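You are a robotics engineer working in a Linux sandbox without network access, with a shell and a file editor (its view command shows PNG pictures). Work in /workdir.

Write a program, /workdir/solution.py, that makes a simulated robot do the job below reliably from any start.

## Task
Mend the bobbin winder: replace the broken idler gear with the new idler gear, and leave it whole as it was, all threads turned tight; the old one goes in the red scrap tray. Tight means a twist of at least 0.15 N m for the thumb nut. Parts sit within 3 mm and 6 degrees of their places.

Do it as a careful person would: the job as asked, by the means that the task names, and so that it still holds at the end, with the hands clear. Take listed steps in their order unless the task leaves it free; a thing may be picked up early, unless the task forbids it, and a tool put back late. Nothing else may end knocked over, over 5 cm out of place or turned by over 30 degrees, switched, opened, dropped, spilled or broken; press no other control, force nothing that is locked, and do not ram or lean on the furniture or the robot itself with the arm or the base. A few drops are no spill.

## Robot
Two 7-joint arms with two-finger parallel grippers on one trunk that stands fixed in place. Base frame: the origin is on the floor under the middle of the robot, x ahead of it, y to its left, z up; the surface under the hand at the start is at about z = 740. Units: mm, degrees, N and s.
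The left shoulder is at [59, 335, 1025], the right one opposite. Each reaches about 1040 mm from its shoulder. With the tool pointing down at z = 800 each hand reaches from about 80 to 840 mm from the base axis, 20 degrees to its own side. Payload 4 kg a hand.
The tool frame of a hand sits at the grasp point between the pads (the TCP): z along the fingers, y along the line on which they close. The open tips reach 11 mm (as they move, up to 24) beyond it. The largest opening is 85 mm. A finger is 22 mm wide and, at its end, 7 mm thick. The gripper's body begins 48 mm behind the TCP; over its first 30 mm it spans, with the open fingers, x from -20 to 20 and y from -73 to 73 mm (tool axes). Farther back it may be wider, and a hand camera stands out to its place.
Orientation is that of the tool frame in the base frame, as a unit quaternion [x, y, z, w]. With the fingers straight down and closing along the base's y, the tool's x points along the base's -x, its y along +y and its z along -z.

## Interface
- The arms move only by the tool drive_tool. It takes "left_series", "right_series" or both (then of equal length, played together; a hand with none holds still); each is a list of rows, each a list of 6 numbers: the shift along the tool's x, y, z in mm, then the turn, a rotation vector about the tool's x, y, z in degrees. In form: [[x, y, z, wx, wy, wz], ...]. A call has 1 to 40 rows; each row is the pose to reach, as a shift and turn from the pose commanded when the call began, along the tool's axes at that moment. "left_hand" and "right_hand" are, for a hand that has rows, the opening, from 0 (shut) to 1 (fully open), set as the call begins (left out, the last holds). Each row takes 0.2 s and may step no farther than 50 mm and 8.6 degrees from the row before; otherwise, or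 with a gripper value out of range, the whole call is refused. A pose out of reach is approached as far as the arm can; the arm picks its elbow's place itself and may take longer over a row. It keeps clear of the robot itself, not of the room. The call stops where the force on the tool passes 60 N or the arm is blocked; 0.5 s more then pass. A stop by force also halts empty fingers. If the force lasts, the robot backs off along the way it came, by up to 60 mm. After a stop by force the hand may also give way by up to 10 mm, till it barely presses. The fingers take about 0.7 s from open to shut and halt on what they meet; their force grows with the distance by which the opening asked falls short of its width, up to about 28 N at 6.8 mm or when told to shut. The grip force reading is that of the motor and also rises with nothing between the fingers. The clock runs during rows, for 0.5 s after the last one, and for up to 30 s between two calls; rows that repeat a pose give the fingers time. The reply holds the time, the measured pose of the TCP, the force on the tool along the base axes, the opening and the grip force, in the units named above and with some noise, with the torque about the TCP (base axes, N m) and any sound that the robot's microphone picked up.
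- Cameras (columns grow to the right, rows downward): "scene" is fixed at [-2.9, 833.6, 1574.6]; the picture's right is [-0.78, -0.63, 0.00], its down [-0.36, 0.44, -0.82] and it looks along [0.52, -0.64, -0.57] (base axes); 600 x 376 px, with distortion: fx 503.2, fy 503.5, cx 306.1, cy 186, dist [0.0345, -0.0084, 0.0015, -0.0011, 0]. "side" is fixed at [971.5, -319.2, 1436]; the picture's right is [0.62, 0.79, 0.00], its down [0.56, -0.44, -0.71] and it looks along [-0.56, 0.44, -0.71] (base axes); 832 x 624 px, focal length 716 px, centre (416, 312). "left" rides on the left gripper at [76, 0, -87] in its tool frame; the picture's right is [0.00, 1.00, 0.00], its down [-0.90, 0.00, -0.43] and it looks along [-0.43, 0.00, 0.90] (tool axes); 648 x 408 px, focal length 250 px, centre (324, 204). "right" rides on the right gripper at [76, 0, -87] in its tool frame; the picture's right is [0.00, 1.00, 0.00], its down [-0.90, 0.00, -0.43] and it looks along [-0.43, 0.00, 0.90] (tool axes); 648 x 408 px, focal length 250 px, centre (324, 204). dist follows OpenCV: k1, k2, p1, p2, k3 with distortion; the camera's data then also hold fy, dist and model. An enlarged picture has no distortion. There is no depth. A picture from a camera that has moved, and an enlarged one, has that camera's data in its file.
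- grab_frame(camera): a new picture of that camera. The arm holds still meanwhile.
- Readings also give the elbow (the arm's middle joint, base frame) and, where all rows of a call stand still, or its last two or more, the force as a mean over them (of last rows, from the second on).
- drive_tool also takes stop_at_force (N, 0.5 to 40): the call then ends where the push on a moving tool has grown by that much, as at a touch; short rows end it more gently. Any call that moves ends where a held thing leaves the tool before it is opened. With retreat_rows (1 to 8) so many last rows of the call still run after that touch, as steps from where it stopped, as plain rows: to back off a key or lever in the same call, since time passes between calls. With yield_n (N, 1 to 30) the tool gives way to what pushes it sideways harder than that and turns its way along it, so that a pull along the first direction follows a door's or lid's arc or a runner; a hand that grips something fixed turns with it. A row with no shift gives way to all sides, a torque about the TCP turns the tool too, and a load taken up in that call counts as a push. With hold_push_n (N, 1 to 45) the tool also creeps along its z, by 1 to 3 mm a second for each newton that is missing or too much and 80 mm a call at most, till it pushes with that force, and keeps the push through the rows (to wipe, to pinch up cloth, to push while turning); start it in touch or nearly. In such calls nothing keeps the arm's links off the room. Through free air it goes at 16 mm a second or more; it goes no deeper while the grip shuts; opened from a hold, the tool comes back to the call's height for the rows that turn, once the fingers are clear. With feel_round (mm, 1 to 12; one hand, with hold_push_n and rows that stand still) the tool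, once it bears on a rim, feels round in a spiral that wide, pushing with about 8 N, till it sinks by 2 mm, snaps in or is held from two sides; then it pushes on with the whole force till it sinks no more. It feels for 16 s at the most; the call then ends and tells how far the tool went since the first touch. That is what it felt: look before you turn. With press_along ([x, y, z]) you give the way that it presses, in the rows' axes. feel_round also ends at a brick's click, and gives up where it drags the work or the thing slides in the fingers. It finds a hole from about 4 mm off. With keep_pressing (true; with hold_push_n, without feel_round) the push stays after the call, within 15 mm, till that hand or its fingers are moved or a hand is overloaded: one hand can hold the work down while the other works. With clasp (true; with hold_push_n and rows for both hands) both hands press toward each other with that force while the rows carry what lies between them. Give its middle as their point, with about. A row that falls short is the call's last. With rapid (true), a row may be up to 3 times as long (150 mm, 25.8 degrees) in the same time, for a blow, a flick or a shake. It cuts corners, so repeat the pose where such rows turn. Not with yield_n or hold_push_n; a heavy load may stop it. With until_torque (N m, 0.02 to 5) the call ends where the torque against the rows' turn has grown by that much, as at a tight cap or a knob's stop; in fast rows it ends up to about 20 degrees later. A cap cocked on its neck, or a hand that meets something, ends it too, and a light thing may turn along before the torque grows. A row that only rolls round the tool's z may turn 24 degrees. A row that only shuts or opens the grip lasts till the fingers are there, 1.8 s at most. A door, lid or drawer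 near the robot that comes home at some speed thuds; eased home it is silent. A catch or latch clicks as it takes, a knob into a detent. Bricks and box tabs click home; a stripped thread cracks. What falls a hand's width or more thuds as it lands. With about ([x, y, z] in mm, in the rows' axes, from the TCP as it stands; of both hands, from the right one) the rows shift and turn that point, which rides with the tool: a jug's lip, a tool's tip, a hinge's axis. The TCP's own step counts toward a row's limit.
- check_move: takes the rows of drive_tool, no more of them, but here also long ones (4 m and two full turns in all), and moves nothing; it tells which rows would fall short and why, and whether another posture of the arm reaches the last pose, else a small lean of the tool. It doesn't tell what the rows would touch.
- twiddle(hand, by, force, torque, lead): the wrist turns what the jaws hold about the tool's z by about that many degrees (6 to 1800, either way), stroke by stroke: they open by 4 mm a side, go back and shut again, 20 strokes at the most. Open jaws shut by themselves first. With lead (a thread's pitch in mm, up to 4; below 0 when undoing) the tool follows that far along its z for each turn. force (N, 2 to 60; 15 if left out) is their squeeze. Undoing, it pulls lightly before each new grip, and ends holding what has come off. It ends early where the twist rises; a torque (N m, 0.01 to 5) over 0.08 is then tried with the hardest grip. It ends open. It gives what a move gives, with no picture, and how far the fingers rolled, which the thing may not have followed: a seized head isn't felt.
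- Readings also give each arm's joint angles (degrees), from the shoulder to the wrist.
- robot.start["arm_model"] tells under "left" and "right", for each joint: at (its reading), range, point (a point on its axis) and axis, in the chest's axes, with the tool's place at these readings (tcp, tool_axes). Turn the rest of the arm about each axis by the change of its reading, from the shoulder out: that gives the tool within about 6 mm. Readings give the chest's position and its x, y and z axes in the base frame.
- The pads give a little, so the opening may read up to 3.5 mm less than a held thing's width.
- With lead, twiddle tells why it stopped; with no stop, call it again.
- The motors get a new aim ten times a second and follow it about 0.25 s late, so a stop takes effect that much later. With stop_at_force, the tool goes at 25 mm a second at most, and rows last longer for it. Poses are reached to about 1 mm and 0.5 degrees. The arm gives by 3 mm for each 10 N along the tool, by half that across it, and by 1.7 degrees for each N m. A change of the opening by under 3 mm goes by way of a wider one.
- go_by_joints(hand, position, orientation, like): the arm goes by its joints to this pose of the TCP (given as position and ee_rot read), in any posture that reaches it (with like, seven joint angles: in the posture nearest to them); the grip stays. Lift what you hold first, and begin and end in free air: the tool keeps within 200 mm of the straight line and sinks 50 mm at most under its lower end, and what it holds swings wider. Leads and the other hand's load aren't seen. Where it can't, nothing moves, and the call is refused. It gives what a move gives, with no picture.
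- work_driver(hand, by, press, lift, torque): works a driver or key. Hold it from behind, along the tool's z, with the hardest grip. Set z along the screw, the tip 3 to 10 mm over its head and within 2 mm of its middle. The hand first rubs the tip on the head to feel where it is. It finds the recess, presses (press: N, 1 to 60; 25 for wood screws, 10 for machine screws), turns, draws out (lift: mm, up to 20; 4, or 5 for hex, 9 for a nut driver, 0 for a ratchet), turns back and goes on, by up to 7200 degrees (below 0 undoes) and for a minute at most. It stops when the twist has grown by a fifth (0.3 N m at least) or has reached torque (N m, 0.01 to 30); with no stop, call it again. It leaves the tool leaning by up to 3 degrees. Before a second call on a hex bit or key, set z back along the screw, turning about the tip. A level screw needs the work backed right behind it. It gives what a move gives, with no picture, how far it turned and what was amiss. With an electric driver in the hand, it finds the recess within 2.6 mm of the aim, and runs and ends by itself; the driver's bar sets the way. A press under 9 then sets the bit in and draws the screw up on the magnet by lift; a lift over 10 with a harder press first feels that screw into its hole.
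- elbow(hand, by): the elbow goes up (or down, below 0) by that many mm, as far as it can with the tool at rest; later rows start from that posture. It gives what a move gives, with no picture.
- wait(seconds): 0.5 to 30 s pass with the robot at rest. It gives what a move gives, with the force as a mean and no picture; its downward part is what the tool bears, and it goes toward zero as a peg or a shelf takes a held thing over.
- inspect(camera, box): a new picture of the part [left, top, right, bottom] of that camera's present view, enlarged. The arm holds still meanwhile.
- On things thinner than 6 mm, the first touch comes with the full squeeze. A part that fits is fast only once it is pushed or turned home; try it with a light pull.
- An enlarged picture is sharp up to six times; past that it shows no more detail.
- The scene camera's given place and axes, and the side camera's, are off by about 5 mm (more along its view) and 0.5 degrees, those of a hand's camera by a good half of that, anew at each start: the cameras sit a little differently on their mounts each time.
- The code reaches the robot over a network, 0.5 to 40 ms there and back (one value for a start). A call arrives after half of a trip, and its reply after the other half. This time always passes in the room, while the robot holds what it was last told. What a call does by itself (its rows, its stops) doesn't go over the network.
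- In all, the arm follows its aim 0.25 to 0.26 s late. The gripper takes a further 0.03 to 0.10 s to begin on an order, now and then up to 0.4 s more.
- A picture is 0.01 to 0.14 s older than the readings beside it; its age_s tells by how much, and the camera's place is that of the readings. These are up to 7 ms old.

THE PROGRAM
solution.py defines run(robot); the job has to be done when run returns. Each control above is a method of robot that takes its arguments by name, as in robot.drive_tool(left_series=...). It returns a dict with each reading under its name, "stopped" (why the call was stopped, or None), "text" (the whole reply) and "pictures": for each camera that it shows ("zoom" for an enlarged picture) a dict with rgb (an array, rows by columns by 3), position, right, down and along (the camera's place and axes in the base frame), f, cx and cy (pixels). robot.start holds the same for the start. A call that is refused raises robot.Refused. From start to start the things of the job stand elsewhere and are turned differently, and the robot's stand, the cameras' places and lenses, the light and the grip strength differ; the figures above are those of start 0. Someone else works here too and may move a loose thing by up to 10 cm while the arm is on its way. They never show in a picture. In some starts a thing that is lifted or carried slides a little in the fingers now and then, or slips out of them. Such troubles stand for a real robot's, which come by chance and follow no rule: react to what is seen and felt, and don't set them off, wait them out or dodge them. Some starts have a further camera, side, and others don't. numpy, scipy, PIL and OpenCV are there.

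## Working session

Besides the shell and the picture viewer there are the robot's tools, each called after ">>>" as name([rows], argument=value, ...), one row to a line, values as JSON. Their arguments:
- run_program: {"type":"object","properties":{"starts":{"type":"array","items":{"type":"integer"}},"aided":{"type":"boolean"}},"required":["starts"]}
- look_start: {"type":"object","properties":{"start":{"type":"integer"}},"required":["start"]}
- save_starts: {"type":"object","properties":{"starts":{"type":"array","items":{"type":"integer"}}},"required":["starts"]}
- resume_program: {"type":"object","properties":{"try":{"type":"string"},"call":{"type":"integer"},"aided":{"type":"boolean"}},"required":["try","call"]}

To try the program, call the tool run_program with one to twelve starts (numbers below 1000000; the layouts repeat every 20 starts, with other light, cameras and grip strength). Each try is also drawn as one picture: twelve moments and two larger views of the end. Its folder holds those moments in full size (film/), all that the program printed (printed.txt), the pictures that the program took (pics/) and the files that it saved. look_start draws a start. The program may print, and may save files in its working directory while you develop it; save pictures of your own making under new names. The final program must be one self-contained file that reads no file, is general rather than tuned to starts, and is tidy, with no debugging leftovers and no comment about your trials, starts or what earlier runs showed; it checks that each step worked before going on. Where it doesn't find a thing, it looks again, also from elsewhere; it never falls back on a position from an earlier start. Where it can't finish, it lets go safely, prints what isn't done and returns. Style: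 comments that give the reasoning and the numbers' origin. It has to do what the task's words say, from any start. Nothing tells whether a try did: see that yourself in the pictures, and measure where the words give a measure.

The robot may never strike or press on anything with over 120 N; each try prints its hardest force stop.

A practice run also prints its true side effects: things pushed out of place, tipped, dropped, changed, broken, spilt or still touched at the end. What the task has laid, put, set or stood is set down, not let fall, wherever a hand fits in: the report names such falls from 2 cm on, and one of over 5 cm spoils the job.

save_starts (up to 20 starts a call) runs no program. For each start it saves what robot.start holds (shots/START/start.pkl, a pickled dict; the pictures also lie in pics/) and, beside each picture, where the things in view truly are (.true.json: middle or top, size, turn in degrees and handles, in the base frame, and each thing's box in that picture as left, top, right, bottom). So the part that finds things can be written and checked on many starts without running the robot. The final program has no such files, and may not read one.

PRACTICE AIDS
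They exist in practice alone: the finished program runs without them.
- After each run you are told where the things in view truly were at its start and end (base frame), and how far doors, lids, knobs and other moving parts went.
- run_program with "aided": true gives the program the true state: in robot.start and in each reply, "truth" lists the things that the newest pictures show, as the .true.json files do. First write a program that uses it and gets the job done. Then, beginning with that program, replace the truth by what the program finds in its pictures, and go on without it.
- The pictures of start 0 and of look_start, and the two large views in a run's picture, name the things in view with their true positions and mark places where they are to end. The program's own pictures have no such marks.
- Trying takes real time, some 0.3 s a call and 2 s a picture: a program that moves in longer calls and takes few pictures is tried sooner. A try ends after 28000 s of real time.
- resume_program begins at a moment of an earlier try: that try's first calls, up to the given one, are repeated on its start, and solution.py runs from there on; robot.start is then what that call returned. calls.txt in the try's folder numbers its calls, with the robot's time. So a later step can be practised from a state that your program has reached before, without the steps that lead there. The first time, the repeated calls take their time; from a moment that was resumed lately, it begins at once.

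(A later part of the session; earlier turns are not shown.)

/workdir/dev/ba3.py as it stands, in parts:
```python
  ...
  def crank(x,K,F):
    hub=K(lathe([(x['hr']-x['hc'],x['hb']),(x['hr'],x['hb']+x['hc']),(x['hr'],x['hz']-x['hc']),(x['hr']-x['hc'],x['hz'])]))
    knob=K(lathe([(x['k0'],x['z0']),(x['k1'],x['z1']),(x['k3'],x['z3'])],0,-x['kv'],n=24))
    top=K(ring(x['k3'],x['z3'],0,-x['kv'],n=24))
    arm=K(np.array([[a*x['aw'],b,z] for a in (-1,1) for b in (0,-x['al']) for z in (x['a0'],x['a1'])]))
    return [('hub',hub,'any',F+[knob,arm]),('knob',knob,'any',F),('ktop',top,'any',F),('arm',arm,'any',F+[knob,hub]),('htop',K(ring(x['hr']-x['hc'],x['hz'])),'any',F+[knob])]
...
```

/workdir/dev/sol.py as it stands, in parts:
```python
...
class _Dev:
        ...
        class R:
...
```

>>> run_program(starts=[212,213,214,215,216,217,218,219,220,221,222,223])

```text
start 212: the program ran to its end; ended at 779 s after 473 calls; force stops 0; side effects: none; picture: runs/037_start212/film.png
truly, at the start (base frame, mm): bobbin winder bed middle [364.0, 108.0, 773.0], turned -55.0 degrees; drive gear middle [344.0, 137.0, 784.0], turned -55.0 degrees; spindle gear middle [388.0, 73.0, 787.0], turned -55.0 degrees; idler gear middle [367.0, 509.0, 751.0], turned 64.0 degrees; bridge plate middle [363.0, 109.0, 790.0], turned -55.0 degrees; thumb nut middle [320.0, 171.0, 802.0], turned -55.0 degrees; thumb nut middle [407.0, 46.0, 802.0], turned -55.0 degrees; crank middle [330.0, 127.0, 820.0], turned -55.0 degrees; broken idler gear middle [371.0, 97.0, 773.0], turned -55.0 degrees; red scrap tray top [476.0, -74.0, 744.0], turned 89.0 degrees; scrap tray middle [476.0, -74.0, 748.0], turned -91.0 degrees; bobbin winder leaflet middle [690.0,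 189.0, 873.0], turned -98.0 degrees; spares dish middle [397.0, 410.0, 748.0], turned -90.0 degrees
truly, at the end (base frame, mm): bobbin winder bed middle [360.0, 112.0, 773.0], turned -55.0 degrees; drive gear middle [340.0, 141.0, 784.0], turned -55.0 degrees; spindle gear middle [384.0, 77.0, 787.0], turned -55.0 degrees; idler gear middle [367.0, 102.0, 773.0], turned 72.0 degrees; bridge plate middle [359.0, 114.0, 790.0], turned -55.0 degrees; thumb nut middle [315.0, 175.0, 802.0], turned -167.0 degrees; thumb nut middle [403.0, 51.0, 802.0], turned 114.0 degrees; crank middle [326.0, 131.0, 820.0], turned -54.0 degrees; broken idler gear middle [476.0, -74.0, 755.0], turned -60.0 degrees; red scrap tray top [476.0, -74.0, 744.0], turned 89.0 degrees; scrap tray middle [476.0, -74.0, 748.0], turned -91.0 degrees; spares dish middle [397.0, 410.0, 748.0], turned -90.0 degrees; bobbin winder leaflet middle [690.0, 189.0, 873.0], turned -98.0 degrees
the crank has slid in the fingers; going on from there
the bridge plate has slid in the fingers; going on from there
A thumb nut holds a twist of 0.36 N m.
A thumb nut holds a twist of 0.34 N m.
The bobbin winder is mended.

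start 213: the program ran to its end; ended at 687 s after 422 calls; force stops 0; side effects: none; picture: runs/037_start213/film.png
truly, at the start (base frame, mm): bobbin winder bed middle [459.0, 82.0, 773.0], turned -113.0 degrees; drive gear middle [473.0, 114.0, 784.0], turned -113.0 degrees; spindle gear middle [442.0, 43.0, 787.0], turned -113.0 degrees; idler gear middle [455.0, 251.0, 751.0], turned -20.0 degrees; bridge plate middle [459.0, 83.0, 790.0], turned -113.0 degrees; thumb nut middle [489.0, 153.0, 802.0], turned -113.0 degrees; thumb nut middle [430.0, 13.0, 802.0], turned -113.0 degrees; crank middle [457.0, 121.0, 820.0], turned -113.0 degrees; broken idler gear middle [454.0, 70.0, 773.0], turned -113.0 degrees; red scrap tray top [538.0, -103.0, 744.0], turned 82.0 degrees; spares dish middle [446.0, 363.0, 748.0], turned -87.0 degrees; bobbin winder leaflet middle [728.0, 166.0, 873.0], turned -85.0 degrees; scrap tray middle [538.0, -103.0, 748.0], turned -98.0 degrees
truly, at the end (base frame, mm): bobbin winder bed middle [458.0, 83.0, 773.0], turned -113.0 degrees; drive gear middle [471.0, 115.0, 784.0], turned -114.0 degrees; spindle gear middle [441.0, 44.0, 787.0], turned -113.0 degrees; idler gear middle [452.0, 71.0, 773.0], turned -49.0 degrees; bridge plate middle [458.0, 84.0, 790.0], turned -113.0 degrees; thumb nut middle [489.0, 154.0, 802.0], turned 154.0 degrees; thumb nut middle [428.0, 14.0, 802.0], turned 44.0 degrees; crank middle [456.0, 122.0, 820.0], turned -113.0 degrees; broken idler gear middle [539.0, -105.0, 755.0], turned -90.0 degrees; red scrap tray top [538.0, -103.0, 744.0], turned 82.0 degrees; bobbin winder leaflet middle [728.0, 166.0, 873.0], turned -85.0 degrees; scrap tray middle [538.0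, -103.0, 748.0], turned -98.0 degrees; spares dish middle [446.0, 363.0, 748.0], turned -87.0 degrees
A thumb nut holds a twist of 0.37 N m.
A thumb nut holds a twist of 0.34 N m.
The bobbin winder is mended.

start 214: the program ran to its end; ended at 746 s after 434 calls; force stops 0; side effects: none; picture: runs/037_start214/film.png
truly, at the start (base frame, mm): bobbin winder bed middle [320.0, 106.0, 773.0], turned -136.0 degrees; drive gear middle [345.0, 130.0, 784.0], turned -136.0 degrees; spindle gear middle [289.0, 76.0, 787.0], turned -136.0 degrees; idler gear middle [427.0, 285.0, 751.0], turned -57.0 degrees; bridge plate middle [321.0, 107.0, 790.0], turned -136.0 degrees; thumb nut middle [375.0, 159.0, 802.0], turned -136.0 degrees; thumb nut middle [266.0, 54.0, 802.0], turned -136.0 degrees; crank middle [333.0, 142.0, 820.0], turned -136.0 degrees; broken idler gear middle [310.0, 97.0, 773.0], turned -136.0 degrees; red scrap tray top [500.0, 121.0, 744.0], turned -9.0 degrees; spares dish middle [387.0, 418.0, 748.0], turned -96.0 degrees; bobbin winder leaflet middle [696.0, 185.0, 873.0], turned -96.0 degrees; scrap tray middle [500.0, 121.0, 748.0], turned 171.0 degrees
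truly, at the end (base frame, mm): bobbin winder bed middle [319.0, 107.0, 773.0], turned -136.0 degrees; drive gear middle [345.0, 131.0, 784.0], turned -136.0 degrees; spindle gear middle [288.0, 77.0, 787.0], turned -136.0 degrees; idler gear middle [309.0, 98.0, 773.0], turned -84.0 degrees; bridge plate middle [320.0, 108.0, 790.0], turned -136.0 degrees; thumb nut middle [375.0, 161.0, 802.0], turned 127.0 degrees; thumb nut middle [265.0, 55.0, 802.0], turned 67.0 degrees; crank middle [333.0, 143.0, 820.0], turned -136.0 degrees; broken idler gear middle [499.0, 120.0, 755.0], turned -120.0 degrees; red scrap tray top [500.0, 121.0, 744.0], turned -9.0 degrees; scrap tray middle [500.0, 121.0, 748.0], turned 171.0 degrees; spares dish middle [387.0, 418.0, 748.0], turned -96.0 degrees; bobbin winder leaflet middle [696.0, 185.0, 873.0], turned -96.0 degrees
A thumb nut holds a twist of 0.31 N m.
A thumb nut holds a twist of 0.40 N m.
The bobbin winder is mended.

start 215: the program ran to its end; ended at 739 s after 439 calls; force stops 0; side effects: none; picture: runs/037_start215/film.png
truly, at the start (base frame, mm): bobbin winder bed middle [452.0, 115.0, 773.0], turned -42.0 degrees; drive gear middle [426.0, 138.0, 784.0], turned -42.0 degrees; spindle gear middle [484.0, 86.0, 787.0], turned -42.0 degrees; idler gear middle [266.0, 246.0, 751.0], turned 154.0 degrees; bridge plate middle [451.0, 115.0, 790.0], turned -42.0 degrees; thumb nut middle [394.0, 166.0, 802.0], turned -42.0 degrees; thumb nut middle [508.0, 65.0, 802.0], turned -42.0 degrees; crank middle [414.0, 125.0, 820.0], turned -42.0 degrees; broken idler gear middle [461.0, 106.0, 773.0], turned -42.0 degrees; red scrap tray top [475.0, -77.0, 744.0], turned 88.0 degrees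; bobbin winder leaflet middle [706.0, 162.0, 873.0], turned -83.0 degrees; spares dish middle [428.0, 428.0, 748.0], turned -90.0 degrees; scrap tray middle [475.0, -77.0, 748.0], turned -92.0 degrees
truly, at the end (base frame, mm): bobbin winder bed middle [449.0, 117.0, 773.0], turned -43.0 degrees; drive gear middle [424.0, 140.0, 784.0], turned -43.0 degrees; spindle gear middle [480.0, 87.0, 787.0], turned -43.0 degrees; idler gear middle [459.0, 107.0, 773.0], turned 164.0 degrees; bridge plate middle [448.0, 116.0, 790.0], turned -43.0 degrees; thumb nut middle [393.0, 169.0, 802.0], turned 172.0 degrees; thumb nut middle [504.0, 65.0, 802.0], turned 110.0 degrees; crank middle [412.0, 128.0, 820.0], turned -43.0 degrees; broken idler gear middle [475.0, -78.0, 755.0], turned -60.0 degrees; red scrap tray top [475.0, -77.0, 744.0], turned 88.0 degrees; bobbin winder leaflet middle [706.0, 162.0, 873.0], turned -83.0 degrees; scrap tray middle [475.0, -77.0, 748.0], turned -92.0 degrees; spares dish middle [428.0, 428.0, 748.0], turned -90.0 degrees
A thumb nut holds a twist of 0.28 N m.
A thumb nut holds a twist of 0.28 N m.
The bobbin winder is mended.

start 216: the program ran to its end; ended at 724 s after 421 calls; force stops 0; side effects: none; picture: runs/037_start216/film.png
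truly, at the start (base frame, mm): bobbin winder bed middle [484.0, 196.0, 773.0], turned -98.0 degrees; drive gear middle [489.0, 231.0, 784.0], turned -98.0 degrees; spindle gear middle [478.0, 153.0, 787.0], turned -98.0 degrees; idler gear middle [478.0, 355.0, 751.0], turned -78.0 degrees; bridge plate middle [484.0, 197.0, 790.0], turned -98.0 degrees; thumb nut middle [494.0, 272.0, 802.0], turned -98.0 degrees; thumb nut middle [474.0, 122.0, 802.0], turned -98.0 degrees; crank middle [472.0, 233.0, 820.0], turned -98.0 degrees; broken idler gear middle [482.0, 183.0, 773.0], turned -98.0 degrees; red scrap tray top [573.0, -12.0, 744.0], turned 69.0 degrees; scrap tray middle [573.0, -12.0, 748.0], turned -111.0 degrees; spares dish middle [533.0, 427.0, 748.0], turned -79.0 degrees; bobbin winder leaflet middle [793.0, 189.0, 873.0], turned -79.0 degrees
truly, at the end (base frame, mm): bobbin winder bed middle [483.0, 197.0, 773.0], turned -98.0 degrees; drive gear middle [488.0, 231.0, 784.0], turned -98.0 degrees; spindle gear middle [477.0, 155.0, 787.0], turned -98.0 degrees; idler gear middle [481.0, 184.0, 773.0], turned -33.0 degrees; bridge plate middle [483.0, 198.0, 790.0], turned -98.0 degrees; thumb nut middle [494.0, 273.0, 802.0], turned 119.0 degrees; thumb nut middle [472.0, 123.0, 802.0], turned 107.0 degrees; crank middle [472.0, 234.0, 820.0], turned -98.0 degrees; broken idler gear middle [572.0, -13.0, 755.0], turned -90.0 degrees; red scrap tray top [573.0, -12.0, 744.0], turned 69.0 degrees; spares dish middle [533.0, 427.0, 748.0], turned -79.0 degrees; bobbin winder leaflet middle [793.0, 189.0, 873.0], turned -79.0 degrees; scrap tray middle [573.0, -12.0, 748.0], turned -111.0 degrees
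A thumb nut holds a twist of 0.25 N m.
A thumb nut holds a twist of 0.31 N m.
The bobbin winder is mended.

start 217: the program ran to its end; ended at 731 s after 432 calls; force stops 0; side effects: none; picture: runs/037_start217/film.png
truly, at the start (base frame, mm): bobbin winder bed middle [495.0, 138.0, 773.0], turned -74.0 degrees; drive gear middle [485.0, 171.0, 784.0], turned -74.0 degrees; spindle gear middle [507.0, 97.0, 787.0], turned -74.0 degrees; idler gear middle [302.0, 144.0, 751.0], turned 74.0 degrees; bridge plate middle [495.0, 139.0, 790.0], turned -74.0 degrees; thumb nut middle [473.0, 212.0, 802.0], turned -74.0 degrees; thumb nut middle [516.0, 66.0, 802.0], turned -74.0 degrees; crank middle [469.0, 167.0, 820.0], turned -74.0 degrees; broken idler gear middle [498.0, 125.0, 773.0], turned -74.0 degrees; red scrap tray top [542.0, -137.0, 744.0], turned 81.0 degrees; spares dish middle [459.0, 365.0, 748.0], turned -85.0 degrees; scrap tray middle [542.0, -137.0, 748.0], turned -99.0 degrees; bobbin winder leaflet middle [725.0, 127.0, 873.0], turned -89.0 degrees
truly, at the end (base frame, mm): bobbin winder bed middle [494.0, 140.0, 773.0], turned -74.0 degrees; drive gear middle [484.0, 174.0, 784.0], turned -75.0 degrees; spindle gear middle [505.0, 99.0, 787.0], turned -74.0 degrees; idler gear middle [497.0, 128.0, 773.0], turned 54.0 degrees; bridge plate middle [494.0, 141.0, 790.0], turned -74.0 degrees; thumb nut middle [473.0, 215.0, 802.0], turned -169.0 degrees; thumb nut middle [514.0, 68.0, 802.0], turned 54.0 degrees; crank middle [468.0, 170.0, 820.0], turned -76.0 degrees; broken idler gear middle [542.0, -137.0, 755.0], turned -60.0 degrees; red scrap tray top [542.0, -137.0, 744.0], turned 81.0 degrees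; bobbin winder leaflet middle [725.0, 127.0, 873.0], turned -89.0 degrees; spares dish middle [459.0, 365.0, 748.0], turned -85.0 degrees; scrap tray middle [542.0, -137.0, 748.0], turned -99.0 degrees
A thumb nut holds a twist of 0.33 N m.
A thumb nut holds a twist of 0.42 N m.
The bobbin winder is mended.

start 218: the program ran to its end; ended at 725 s after 432 calls; force stops 0; side effects: none; picture: runs/037_start218/film.png
truly, at the start (base frame, mm): bobbin winder bed middle [467.0, -64.0, 773.0], turned -89.0 degrees; drive gear middle [466.0, -29.0, 784.0], turned -89.0 degrees; spindle gear middle [468.0, -107.0, 787.0], turned -89.0 degrees; idler gear middle [432.0, 98.0, 751.0], turned 0.0 degrees; bridge plate middle [467.0, -63.0, 790.0], turned -89.0 degrees; thumb nut middle [466.0, 13.0, 802.0], turned -89.0 degrees; thumb nut middle [468.0, -139.0, 802.0], turned -89.0 degrees; crank middle [450.0, -29.0, 820.0], turned -89.0 degrees; broken idler gear middle [467.0, -77.0, 773.0], turned -89.0 degrees; red scrap tray top [582.0, -188.0, 744.0], turned 92.0 degrees; bobbin winder leaflet middle [777.0, 69.0, 873.0], turned -84.0 degrees; spares dish middle [497.0, 310.0, 748.0], turned -90.0 degrees; scrap tray middle [582.0, -188.0, 748.0], turned -88.0 degrees
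truly, at the end (base frame, mm): bobbin winder bed middle [467.0, -62.0, 773.0], turned -89.0 degrees; drive gear middle [467.0, -27.0, 784.0], turned -89.0 degrees; spindle gear middle [467.0, -105.0, 787.0], turned -90.0 degrees; idler gear middle [468.0, -75.0, 773.0], turned 0.0 degrees; bridge plate middle [466.0, -62.0, 790.0], turned -89.0 degrees; thumb nut middle [466.0, 15.0, 802.0], turned 154.0 degrees; thumb nut middle [468.0, -137.0, 802.0], turned 50.0 degrees; crank middle [450.0, -27.0, 820.0], turned -90.0 degrees; broken idler gear middle [580.0, -188.0, 755.0], turned -89.0 degrees; red scrap tray top [582.0, -188.0, 744.0], turned 92.0 degrees; scrap tray middle [582.0, -188.0, 748.0], turned -88.0 degrees; bobbin winder leaflet middle [777.0, 69.0, 873.0], turned -84.0 degrees; spares dish middle [497.0, 310.0, 748.0], turned -90.0 degrees
A thumb nut holds a twist of 0.35 N m.
A thumb nut holds a twist of 0.31 N m.
The bobbin winder is mended.

start 219: the program ran to its end; ended at 732 s after 430 calls; force stops 0; side effects: none; picture: runs/037_start219/film.png
truly, at the start (base frame, mm): bobbin winder bed middle [535.0, 120.0, 773.0], turned -128.0 degrees; drive gear middle [556.0, 147.0, 784.0], turned -128.0 degrees; spindle gear middle [509.0, 86.0, 787.0], turned -128.0 degrees; idler gear middle [372.0, 272.0, 751.0], turned 10.0 degrees; bridge plate middle [536.0, 120.0, 790.0], turned -128.0 degrees; thumb nut middle [582.0, 181.0, 802.0], turned -128.0 degrees; thumb nut middle [489.0, 60.0, 802.0], turned -128.0 degrees; crank middle [543.0, 157.0, 820.0], turned -128.0 degrees; broken idler gear middle [527.0, 109.0, 773.0], turned -128.0 degrees; red scrap tray top [532.0, -81.0, 744.0], turned -56.0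 degrees; spares dish middle [504.0, 307.0, 748.0], turned -91.0 degrees; scrap tray middle [532.0, -81.0, 748.0], turned 124.0 degrees; bobbin winder leaflet middle [800.0, 60.0, 873.0], turned -95.0 degrees
truly, at the end (base frame, mm): bobbin winder bed middle [534.0, 120.0, 773.0], turned -128.0 degrees; drive gear middle [555.0, 148.0, 784.0], turned -128.0 degrees; spindle gear middle [507.0, 86.0, 787.0], turned -128.0 degrees; idler gear middle [525.0, 110.0, 773.0], turned 0.0 degrees; bridge plate middle [534.0, 120.0, 790.0], turned -128.0 degrees; thumb nut middle [581.0, 181.0, 802.0], turned 83.0 degrees; thumb nut middle [488.0, 61.0, 802.0], turned 9.0 degrees; crank middle [542.0, 158.0, 820.0], turned -128.0 degrees; broken idler gear middle [530.0, -82.0, 755.0], turned -120.0 degrees; red scrap tray top [532.0, -81.0, 744.0], turned -56.0 degrees; spares dish middle [504.0, 307.0, 748.0], turned -91.0 degrees; bobbin winder leaflet middle [800.0, 60.0, 873.0], turned -95.0 degrees; scrap tray middle [532.0, -81.0, 748.0], turned 124.0 degrees
the bridge plate has slid in the fingers; going on from there
A thumb nut holds a twist of 0.45 N m.
A thumb nut holds a twist of 0.32 N m.
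The bobbin winder is mended.

start 220: the program ran to its end; ended at 693 s after 416 calls; force stops 0; side effects: none; picture: runs/037_start220/film.png
truly, at the start (base frame, mm): bobbin winder bed middle [549.0, 115.0, 773.0], turned -106.0 degrees; drive gear middle [558.0, 149.0, 784.0], turned -106.0 degrees; spindle gear middle [537.0, 74.0, 787.0], turned -106.0 degrees; idler gear middle [410.0, 50.0, 751.0], turned -7.0 degrees; bridge plate middle [549.0, 116.0, 790.0], turned -106.0 degrees; thumb nut middle [569.0, 189.0, 802.0], turned -106.0 degrees; thumb nut middle [529.0, 43.0, 802.0], turned -106.0 degrees; crank middle [542.0, 153.0, 820.0], turned -106.0 degrees; broken idler gear middle [545.0, 102.0, 773.0], turned -106.0 degrees; red scrap tray top [585.0, -158.0, 744.0], turned 100.0 degrees; scrap tray middle [585.0, -158.0, 748.0], turned -80.0 degrees; spares dish middle [533.0, 361.0, 748.0], turned -101.0 degrees; bobbin winder leaflet middle [782.0, 143.0, 873.0], turned -86.0 degrees
truly, at the end (base frame, mm): bobbin winder bed middle [548.0, 116.0, 773.0], turned -106.0 degrees; drive gear middle [558.0, 150.0, 784.0], turned -106.0 degrees; spindle gear middle [536.0, 74.0, 787.0], turned -106.0 degrees; idler gear middle [544.0, 103.0, 773.0], turned -29.0 degrees; bridge plate middle [548.0, 116.0, 790.0], turned -106.0 degrees; thumb nut middle [569.0, 190.0, 802.0], turned 124.0 degrees; thumb nut middle [527.0, 44.0, 802.0], turned 59.0 degrees; crank middle [542.0, 154.0, 820.0], turned -106.0 degrees; broken idler gear middle [573.0, -143.0, 755.0], turned -90.0 degrees; red scrap tray top [585.0, -158.0, 744.0], turned 100.0 degrees; bobbin winder leaflet middle [782.0, 143.0, 873.0], turned -86.0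 degrees; spares dish middle [533.0, 361.0, 748.0], turned -101.0 degrees; scrap tray middle [585.0, -158.0, 748.0], turned -80.0 degrees
A thumb nut holds a twist of 0.29 N m.
A thumb nut holds a twist of 0.26 N m.
The bobbin winder is mended.

start 221: the program ran to its end; ended at 690 s after 411 calls; force stops 0; side effects: none; picture: runs/037_start221/film.png
truly, at the start (base frame, mm): bobbin winder bed middle [464.0, 72.0, 773.0], turned -61.0 degrees; drive gear middle [447.0, 102.0, 784.0], turned -61.0 degrees; spindle gear middle [484.0, 34.0, 787.0], turned -61.0 degrees; idler gear middle [308.0, 206.0, 751.0], turned -27.0 degrees; bridge plate middle [463.0, 73.0, 790.0], turned -61.0 degrees; thumb nut middle [427.0, 139.0, 802.0], turned -61.0 degrees; thumb nut middle [500.0, 6.0, 802.0], turned -61.0 degrees; crank middle [432.0, 94.0, 820.0], turned -61.0 degrees; broken idler gear middle [470.0, 60.0, 773.0], turned -61.0 degrees; red scrap tray top [487.0, -193.0, 744.0], turned 81.0 degrees; spares dish middle [410.0, 311.0, 748.0], turned -101.0 degrees; bobbin winder leaflet middle [693.0, 111.0, 873.0], turned -90.0 degrees; scrap tray middle [487.0, -193.0, 748.0], turned -99.0 degrees
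truly, at the end (base frame, mm): bobbin winder bed middle [463.0, 74.0, 773.0], turned -62.0 degrees; drive gear middle [447.0, 105.0, 784.0], turned -62.0 degrees; spindle gear middle [483.0, 37.0, 787.0], turned -62.0 degrees; idler gear middle [468.0, 63.0, 773.0], turned -23.0 degrees; bridge plate middle [462.0, 75.0, 790.0], turned -62.0 degrees; thumb nut middle [426.0, 142.0, 802.0], turned 161.0 degrees; thumb nut middle [498.0, 8.0, 802.0], turned 41.0 degrees; crank middle [432.0, 98.0, 820.0], turned -63.0 degrees; broken idler gear middle [488.0, -194.0, 755.0], turned -60.0 degrees; red scrap tray top [488.0, -193.0, 744.0], turned 81.0 degrees; bobbin winder leaflet middle [693.0, 111.0, 873.0], turned -90.0 degrees; spares dish middle [410.0, 311.0, 748.0], turned -101.0 degrees; scrap tray middle [488.0, -193.0, 748.0], turned -99.0 degrees
A thumb nut holds a twist of 0.33 N m.
A thumb nut holds a twist of 0.31 N m.
The bobbin winder is mended.

start 222: the program ran to its end; ended at 719 s after 433 calls; force stops 0; side effects: none; picture: runs/037_start222/film.png
truly, at the start (base frame, mm): bobbin winder bed middle [388.0, 82.0, 773.0], turned -108.0 degrees; drive gear middle [399.0, 115.0, 784.0], turned -108.0 degrees; spindle gear middle [375.0, 41.0, 787.0], turned -108.0 degrees; idler gear middle [358.0, 296.0, 751.0], turned 100.0 degrees; bridge plate middle [389.0, 83.0, 790.0], turned -108.0 degrees; thumb nut middle [413.0, 155.0, 802.0], turned -108.0 degrees; thumb nut middle [365.0, 10.0, 802.0], turned -108.0 degrees; crank middle [384.0, 120.0, 820.0], turned -108.0 degrees; broken idler gear middle [384.0, 69.0, 773.0], turned -108.0 degrees; red scrap tray top [534.0, -111.0, 744.0], turned 96.0 degrees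; scrap tray middle [534.0, -111.0, 748.0], turned -84.0 degrees; bobbin winder leaflet middle [719.0, 152.0, 873.0], turned -94.0 degrees; spares dish middle [472.0, 371.0, 748.0], turned -103.0 degrees
truly, at the end (base frame, mm): bobbin winder bed middle [389.0, 84.0, 773.0], turned -109.0 degrees; drive gear middle [400.0, 117.0, 784.0], turned -109.0 degrees; spindle gear middle [375.0, 44.0, 787.0], turned -110.0 degrees; idler gear middle [385.0, 72.0, 773.0], turned 84.0 degrees; bridge plate middle [389.0, 86.0, 790.0], turned -109.0 degrees; thumb nut middle [414.0, 157.0, 802.0], turned 178.0 degrees; thumb nut middle [364.0, 13.0, 802.0], turned 47.0 degrees; crank middle [384.0, 122.0, 820.0], turned -108.0 degrees; broken idler gear middle [534.0, -112.0, 755.0], turned -90.0 degrees; red scrap tray top [534.0, -111.0, 744.0], turned 96.0 degrees; spares dish middle [472.0, 371.0, 748.0], turned -103.0 degrees; bobbin winder leaflet middle [719.0, 152.0, 873.0], turned -94.0 degrees; scrap tray middle [534.0, -111.0, 748.0], turned -84.0 degrees
A thumb nut holds a twist of 0.45 N m.
A thumb nut holds a twist of 0.33 N m.
The bobbin winder is mended.

start 223: the program ran to its end; ended at 739 s after 444 calls; force stops 0; side effects: none; picture: runs/037_start223/film.png
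truly, at the start (base frame, mm): bobbin winder bed middle [466.0, 69.0, 773.0], turned -97.0 degrees; drive gear middle [470.0, 103.0, 784.0], turned -97.0 degrees; spindle gear middle [460.0, 26.0, 787.0], turned -97.0 degrees; idler gear middle [508.0, 242.0, 751.0], turned 124.0 degrees; bridge plate middle [466.0, 70.0, 790.0], turned -97.0 degrees; thumb nut middle [475.0, 145.0, 802.0], turned -97.0 degrees; thumb nut middle [457.0, -6.0, 802.0], turned -97.0 degrees; crank middle [454.0, 106.0, 820.0], turned -97.0 degrees; broken idler gear middle [464.0, 56.0, 773.0], turned -97.0 degrees; red scrap tray top [420.0, -96.0, 744.0], turned -2.0 degrees; spares dish middle [387.0, 311.0, 748.0], turned -92.0 degrees; bobbin winder leaflet middle [703.0, 58.0, 873.0], turned -81.0 degrees; scrap tray middle [420.0, -96.0, 748.0], turned 178.0 degrees
truly, at the end (base frame, mm): bobbin winder bed middle [465.0, 70.0, 773.0], turned -98.0 degrees; drive gear middle [470.0, 105.0, 784.0], turned -98.0 degrees; spindle gear middle [459.0, 28.0, 787.0], turned -98.0 degrees; idler gear middle [463.0, 57.0, 773.0], turned 120.0 degrees; bridge plate middle [466.0, 71.0, 790.0], turned -98.0 degrees; thumb nut middle [476.0, 146.0, 802.0], turned 127.0 degrees; thumb nut middle [455.0, -4.0, 802.0], turned 67.0 degrees; crank middle [454.0, 107.0, 820.0], turned -98.0 degrees; broken idler gear middle [419.0, -98.0, 755.0], turned -90.0 degrees; red scrap tray top [420.0, -96.0, 744.0], turned -2.0 degrees; bobbin winder leaflet middle [703.0, 58.0, 873.0], turned -81.0 degrees; scrap tray middle [420.0, -96.0, 748.0], turned 178.0 degrees; spares dish middle [387.0, 311.0, 748.0], turned -92.0 degrees
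the bridge plate has slid in the fingers; going on from there
A thumb nut holds a twist of 0.30 N m.
A thumb nut holds a twist of 0.32 N m.
The bobbin winder is mended.
```

```bash
cd /workdir && cmp solution.py dev/final_v2.py && echo "solution.py is the clean v2 build"; ls runs | tail -12; ls runs/037_start212; cat > dev/ends.py <<'EOF'
"""End states as reported by the runs (typed in from the replies): offsets of the parts from their seats on the bed."""
import numpy as np
# start: bed(x,y,yaw) idler(x,y,z) plate(x,y,z,yaw) nut1(x,y,z) nut2(x,y,z) crank(x,y,z,yaw) old(x,y,z) tray(x,y)
E={212:[360,112,-55,367,102,773,359,114,790,-55,315,175,802,403,51,802,326,131,820,-54,476,-74,755,476,-74],
213:[458,83,-113,452,71,773,458,84,790,-113,489,154,802,428,14,802,456,122,820,-113,539,-105,755,538,-103],
214:[319,107,-136,309,98,773,320,108,790,-136,375,161,802,265,55,802,333,143,820,-136,499,120,755,500,121],
215:[449,117,-43,459,107,773,448,116,790,-43,393,169,802,504,65,802,412,128,820,-43,475,-78,755,475,-77],
216:[483,197,-98,481,184,773,483,198,790,-98,494,273,802,472,123,802,472,234,820,-98,572,-13,755,573,-12],
217:[494,140,-74,497,128,773,494,141,790,-74,473,215,802,514,68,802,468,170,820,-76,542,-137,755,542,-137],
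218:[467,-62,-89,468,-75,773,466,-62,790,-89,466,15,802,468,-137,802,450,-27,820,-90,580,-188,755,582,-188],
219:[534,120,-128,525,110,773,534,120,790,-128,581,181,802,488,61,802,542,158,820,-128,530,-82,755,532,-81],
220:[548,116,-106,544,103,773,548,116,790,-106,569,190,802,527,44,802,542,154,820,-106,573,-143,755,585,-158],
221:[463,74,-62,468,63,773,462,75,790,-62,426,142,802,498,8,802,432,98,820,-63,488,-194,755,488,-193],
222:[389,84,-109,385,72,773,389,86,790,-109,414,157,802,364,13,802,384,122,820,-108,534,-112,755,534,-111],
223:[465,70,-98,463,57,773,466,71,790,-98,476,146,802,455,-4,802,454,107,820,-98,419,-98,755,420,-96]}
for s,e in E.items():
    a=np.radians(e[2]); R=np.array([[np.cos(a),-np.sin(a)],[np.sin(a),np.cos(a)]])
    off=lambda i,uv,z: np.linalg.norm(np.r_[np.array(e[i:i+2])-e[:2]-R@uv, e[i+2]-z])
    print(s,'mm off: gear %.1f plate %.1f nuts %.1f %.1f crank %.1f'%(off(3,(13,0),773),off(6,(-1,0),790),off(10,(-77,0),802),off(13,(75,0),802),off(16,(-35,-16.6),820)),
      '| deg off: plate %d crank %d'%(e[9]-e[2],e[19]-e[2]),'| old gear from tray middle %.0f'%np.hypot(e[20]-e[23],e[21]-e[24]))
EOF
python3 dev/ends.py
```

```text
solution.py is the clean v2 build
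037_start212
037_start213
037_start214
037_start215
037_start216
037_start217
037_start218
037_start219
037_start220
037_start221
037_start222
037_start223
calls.txt
film
film.png
pics
printed.txt
solution.py
212 mm off: gear 0.8 plate 1.3 nuts 0.8 0.4 crank 0.4 | deg off: plate 0 crank 1 | old gear from tray middle 0
213 mm off: gear 0.9 plate 0.4 nuts 0.9 0.7 crank 0.5 | deg off: plate 0 crank 0 | old gear from tray middle 2
214 mm off: gear 0.6 plate 0.4 nuts 0.8 0.1 crank 0.4 | deg off: plate 0 crank 0 | old gear from tray middle 1
215 mm off: gear 1.2 plate 1.7 nuts 0.6 0.9 crank 0.7 | deg off: plate 0 crank 0 | old gear from tray middle 1
216 mm off: gear 0.2 plate 0.1 nuts 0.4 0.6 crank 0.6 | deg off: plate 0 crank 0 | old gear from tray middle 1
217 mm off: gear 0.8 plate 0.3 nuts 1.0 0.7 crank 1.0 | deg off: plate 0 crank -2 | old gear from tray middle 0
218 mm off: gear 0.8 plate 1.4 nuts 0.3 0.3 crank 0.4 | deg off: plate 0 crank -1 | old gear from tray middle 2
219 mm off: gear 1.0 plate 1.0 nuts 0.5 0.2 crank 0.5 | deg off: plate 0 crank 0 | old gear from tray middle 2
220 mm off: gear 0.7 plate 1.0 nuts 0.2 0.3 crank 0.4 | deg off: plate 0 crank 0 | old gear from tray middle 19
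221 mm off: gear 1.2 plate 0.5 nuts 0.9 0.3 crank 0.9 | deg off: plate 0 crank -1 | old gear from tray middle 1
222 mm off: gear 0.4 plate 1.1 nuts 0.2 0.6 crank 0.9 | deg off: plate 0 crank 1 | old gear from tray middle 1
223 mm off: gear 0.2 plate 0.9 nuts 0.4 0.5 crank 0.6 | deg off: plate 0 crank 0 | old gear from tray middle 2
```

View /workdir/runs/037_start220/film.png

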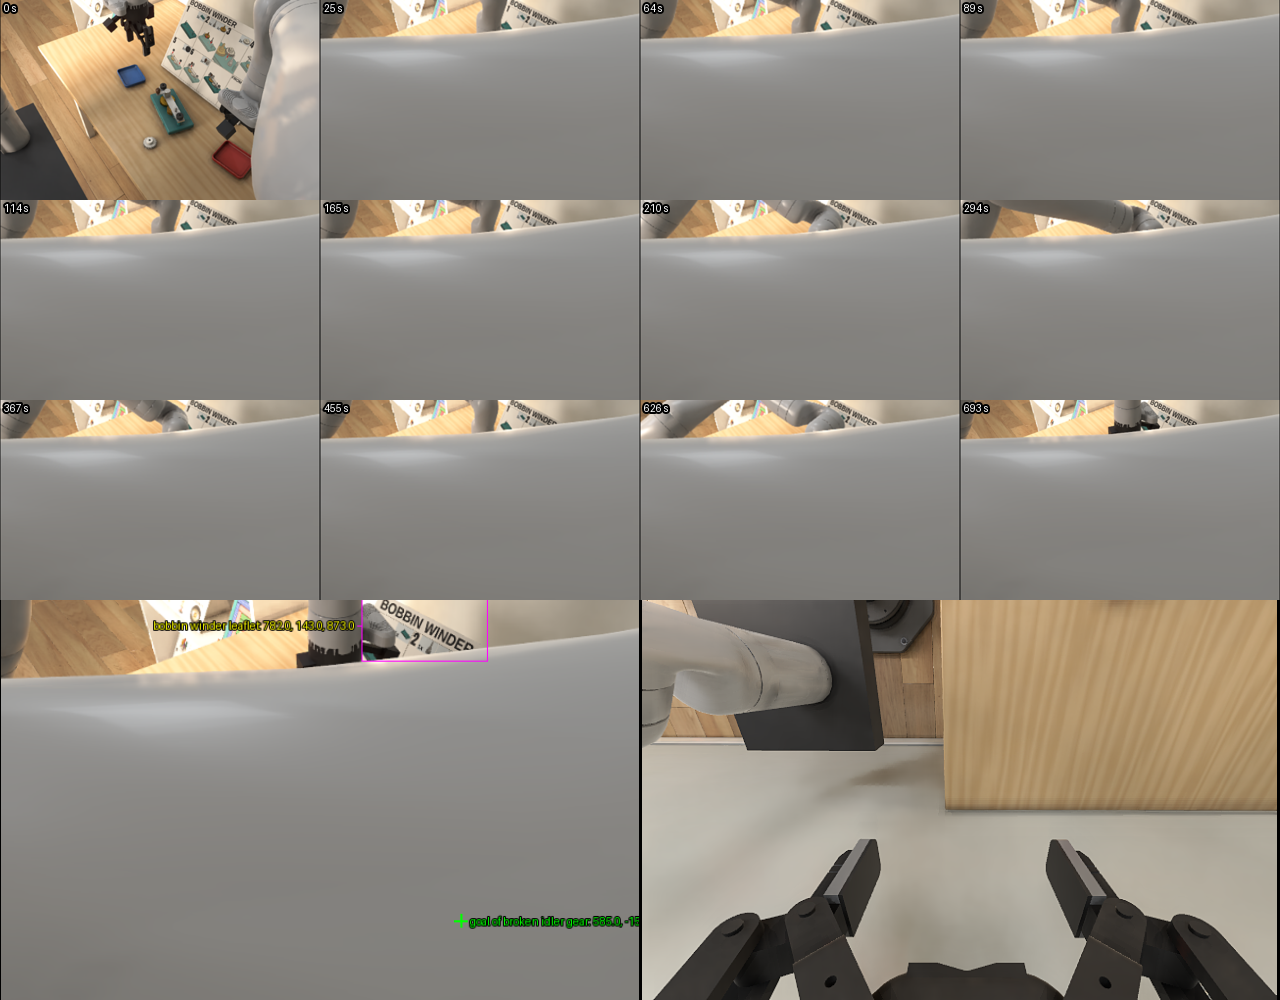

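```bash
cd /workdir && ls runs/037_start220/pics | tail -6; ls runs/037_start220/pics | wc -l; cat > dev/last.py <<'EOF'
"""the last view of the whole winder in each run"""
import sys,glob,cv2,numpy as np
ims=[]
for d in sorted(glob.glob(f'/workdir/runs/{sys.argv[1]}*')):
    P=sorted(glob.glob(d+'/pics/*.png')+glob.glob(d+'/pics/*.jpg'))
    im=cv2.resize(cv2.imread(P[-2]),(432,272)); cv2.putText(im,d[-3:],(4,22),0,.7,(255,0,255),2); ims.append(im)
while len(ims)%3: ims.append(np.zeros_like(ims[0]))
cv2.imwrite('/workdir/dev/last.png',np.vstack([np.hstack(ims[i:i+3]) for i in range(0,len(ims),3)]))
EOF
python3 dev/last.py 037
```

```text
457_zoom.json
457_zoom.png
463_zoom.json
463_zoom.png
464_zoom.json
464_zoom.png
170
```

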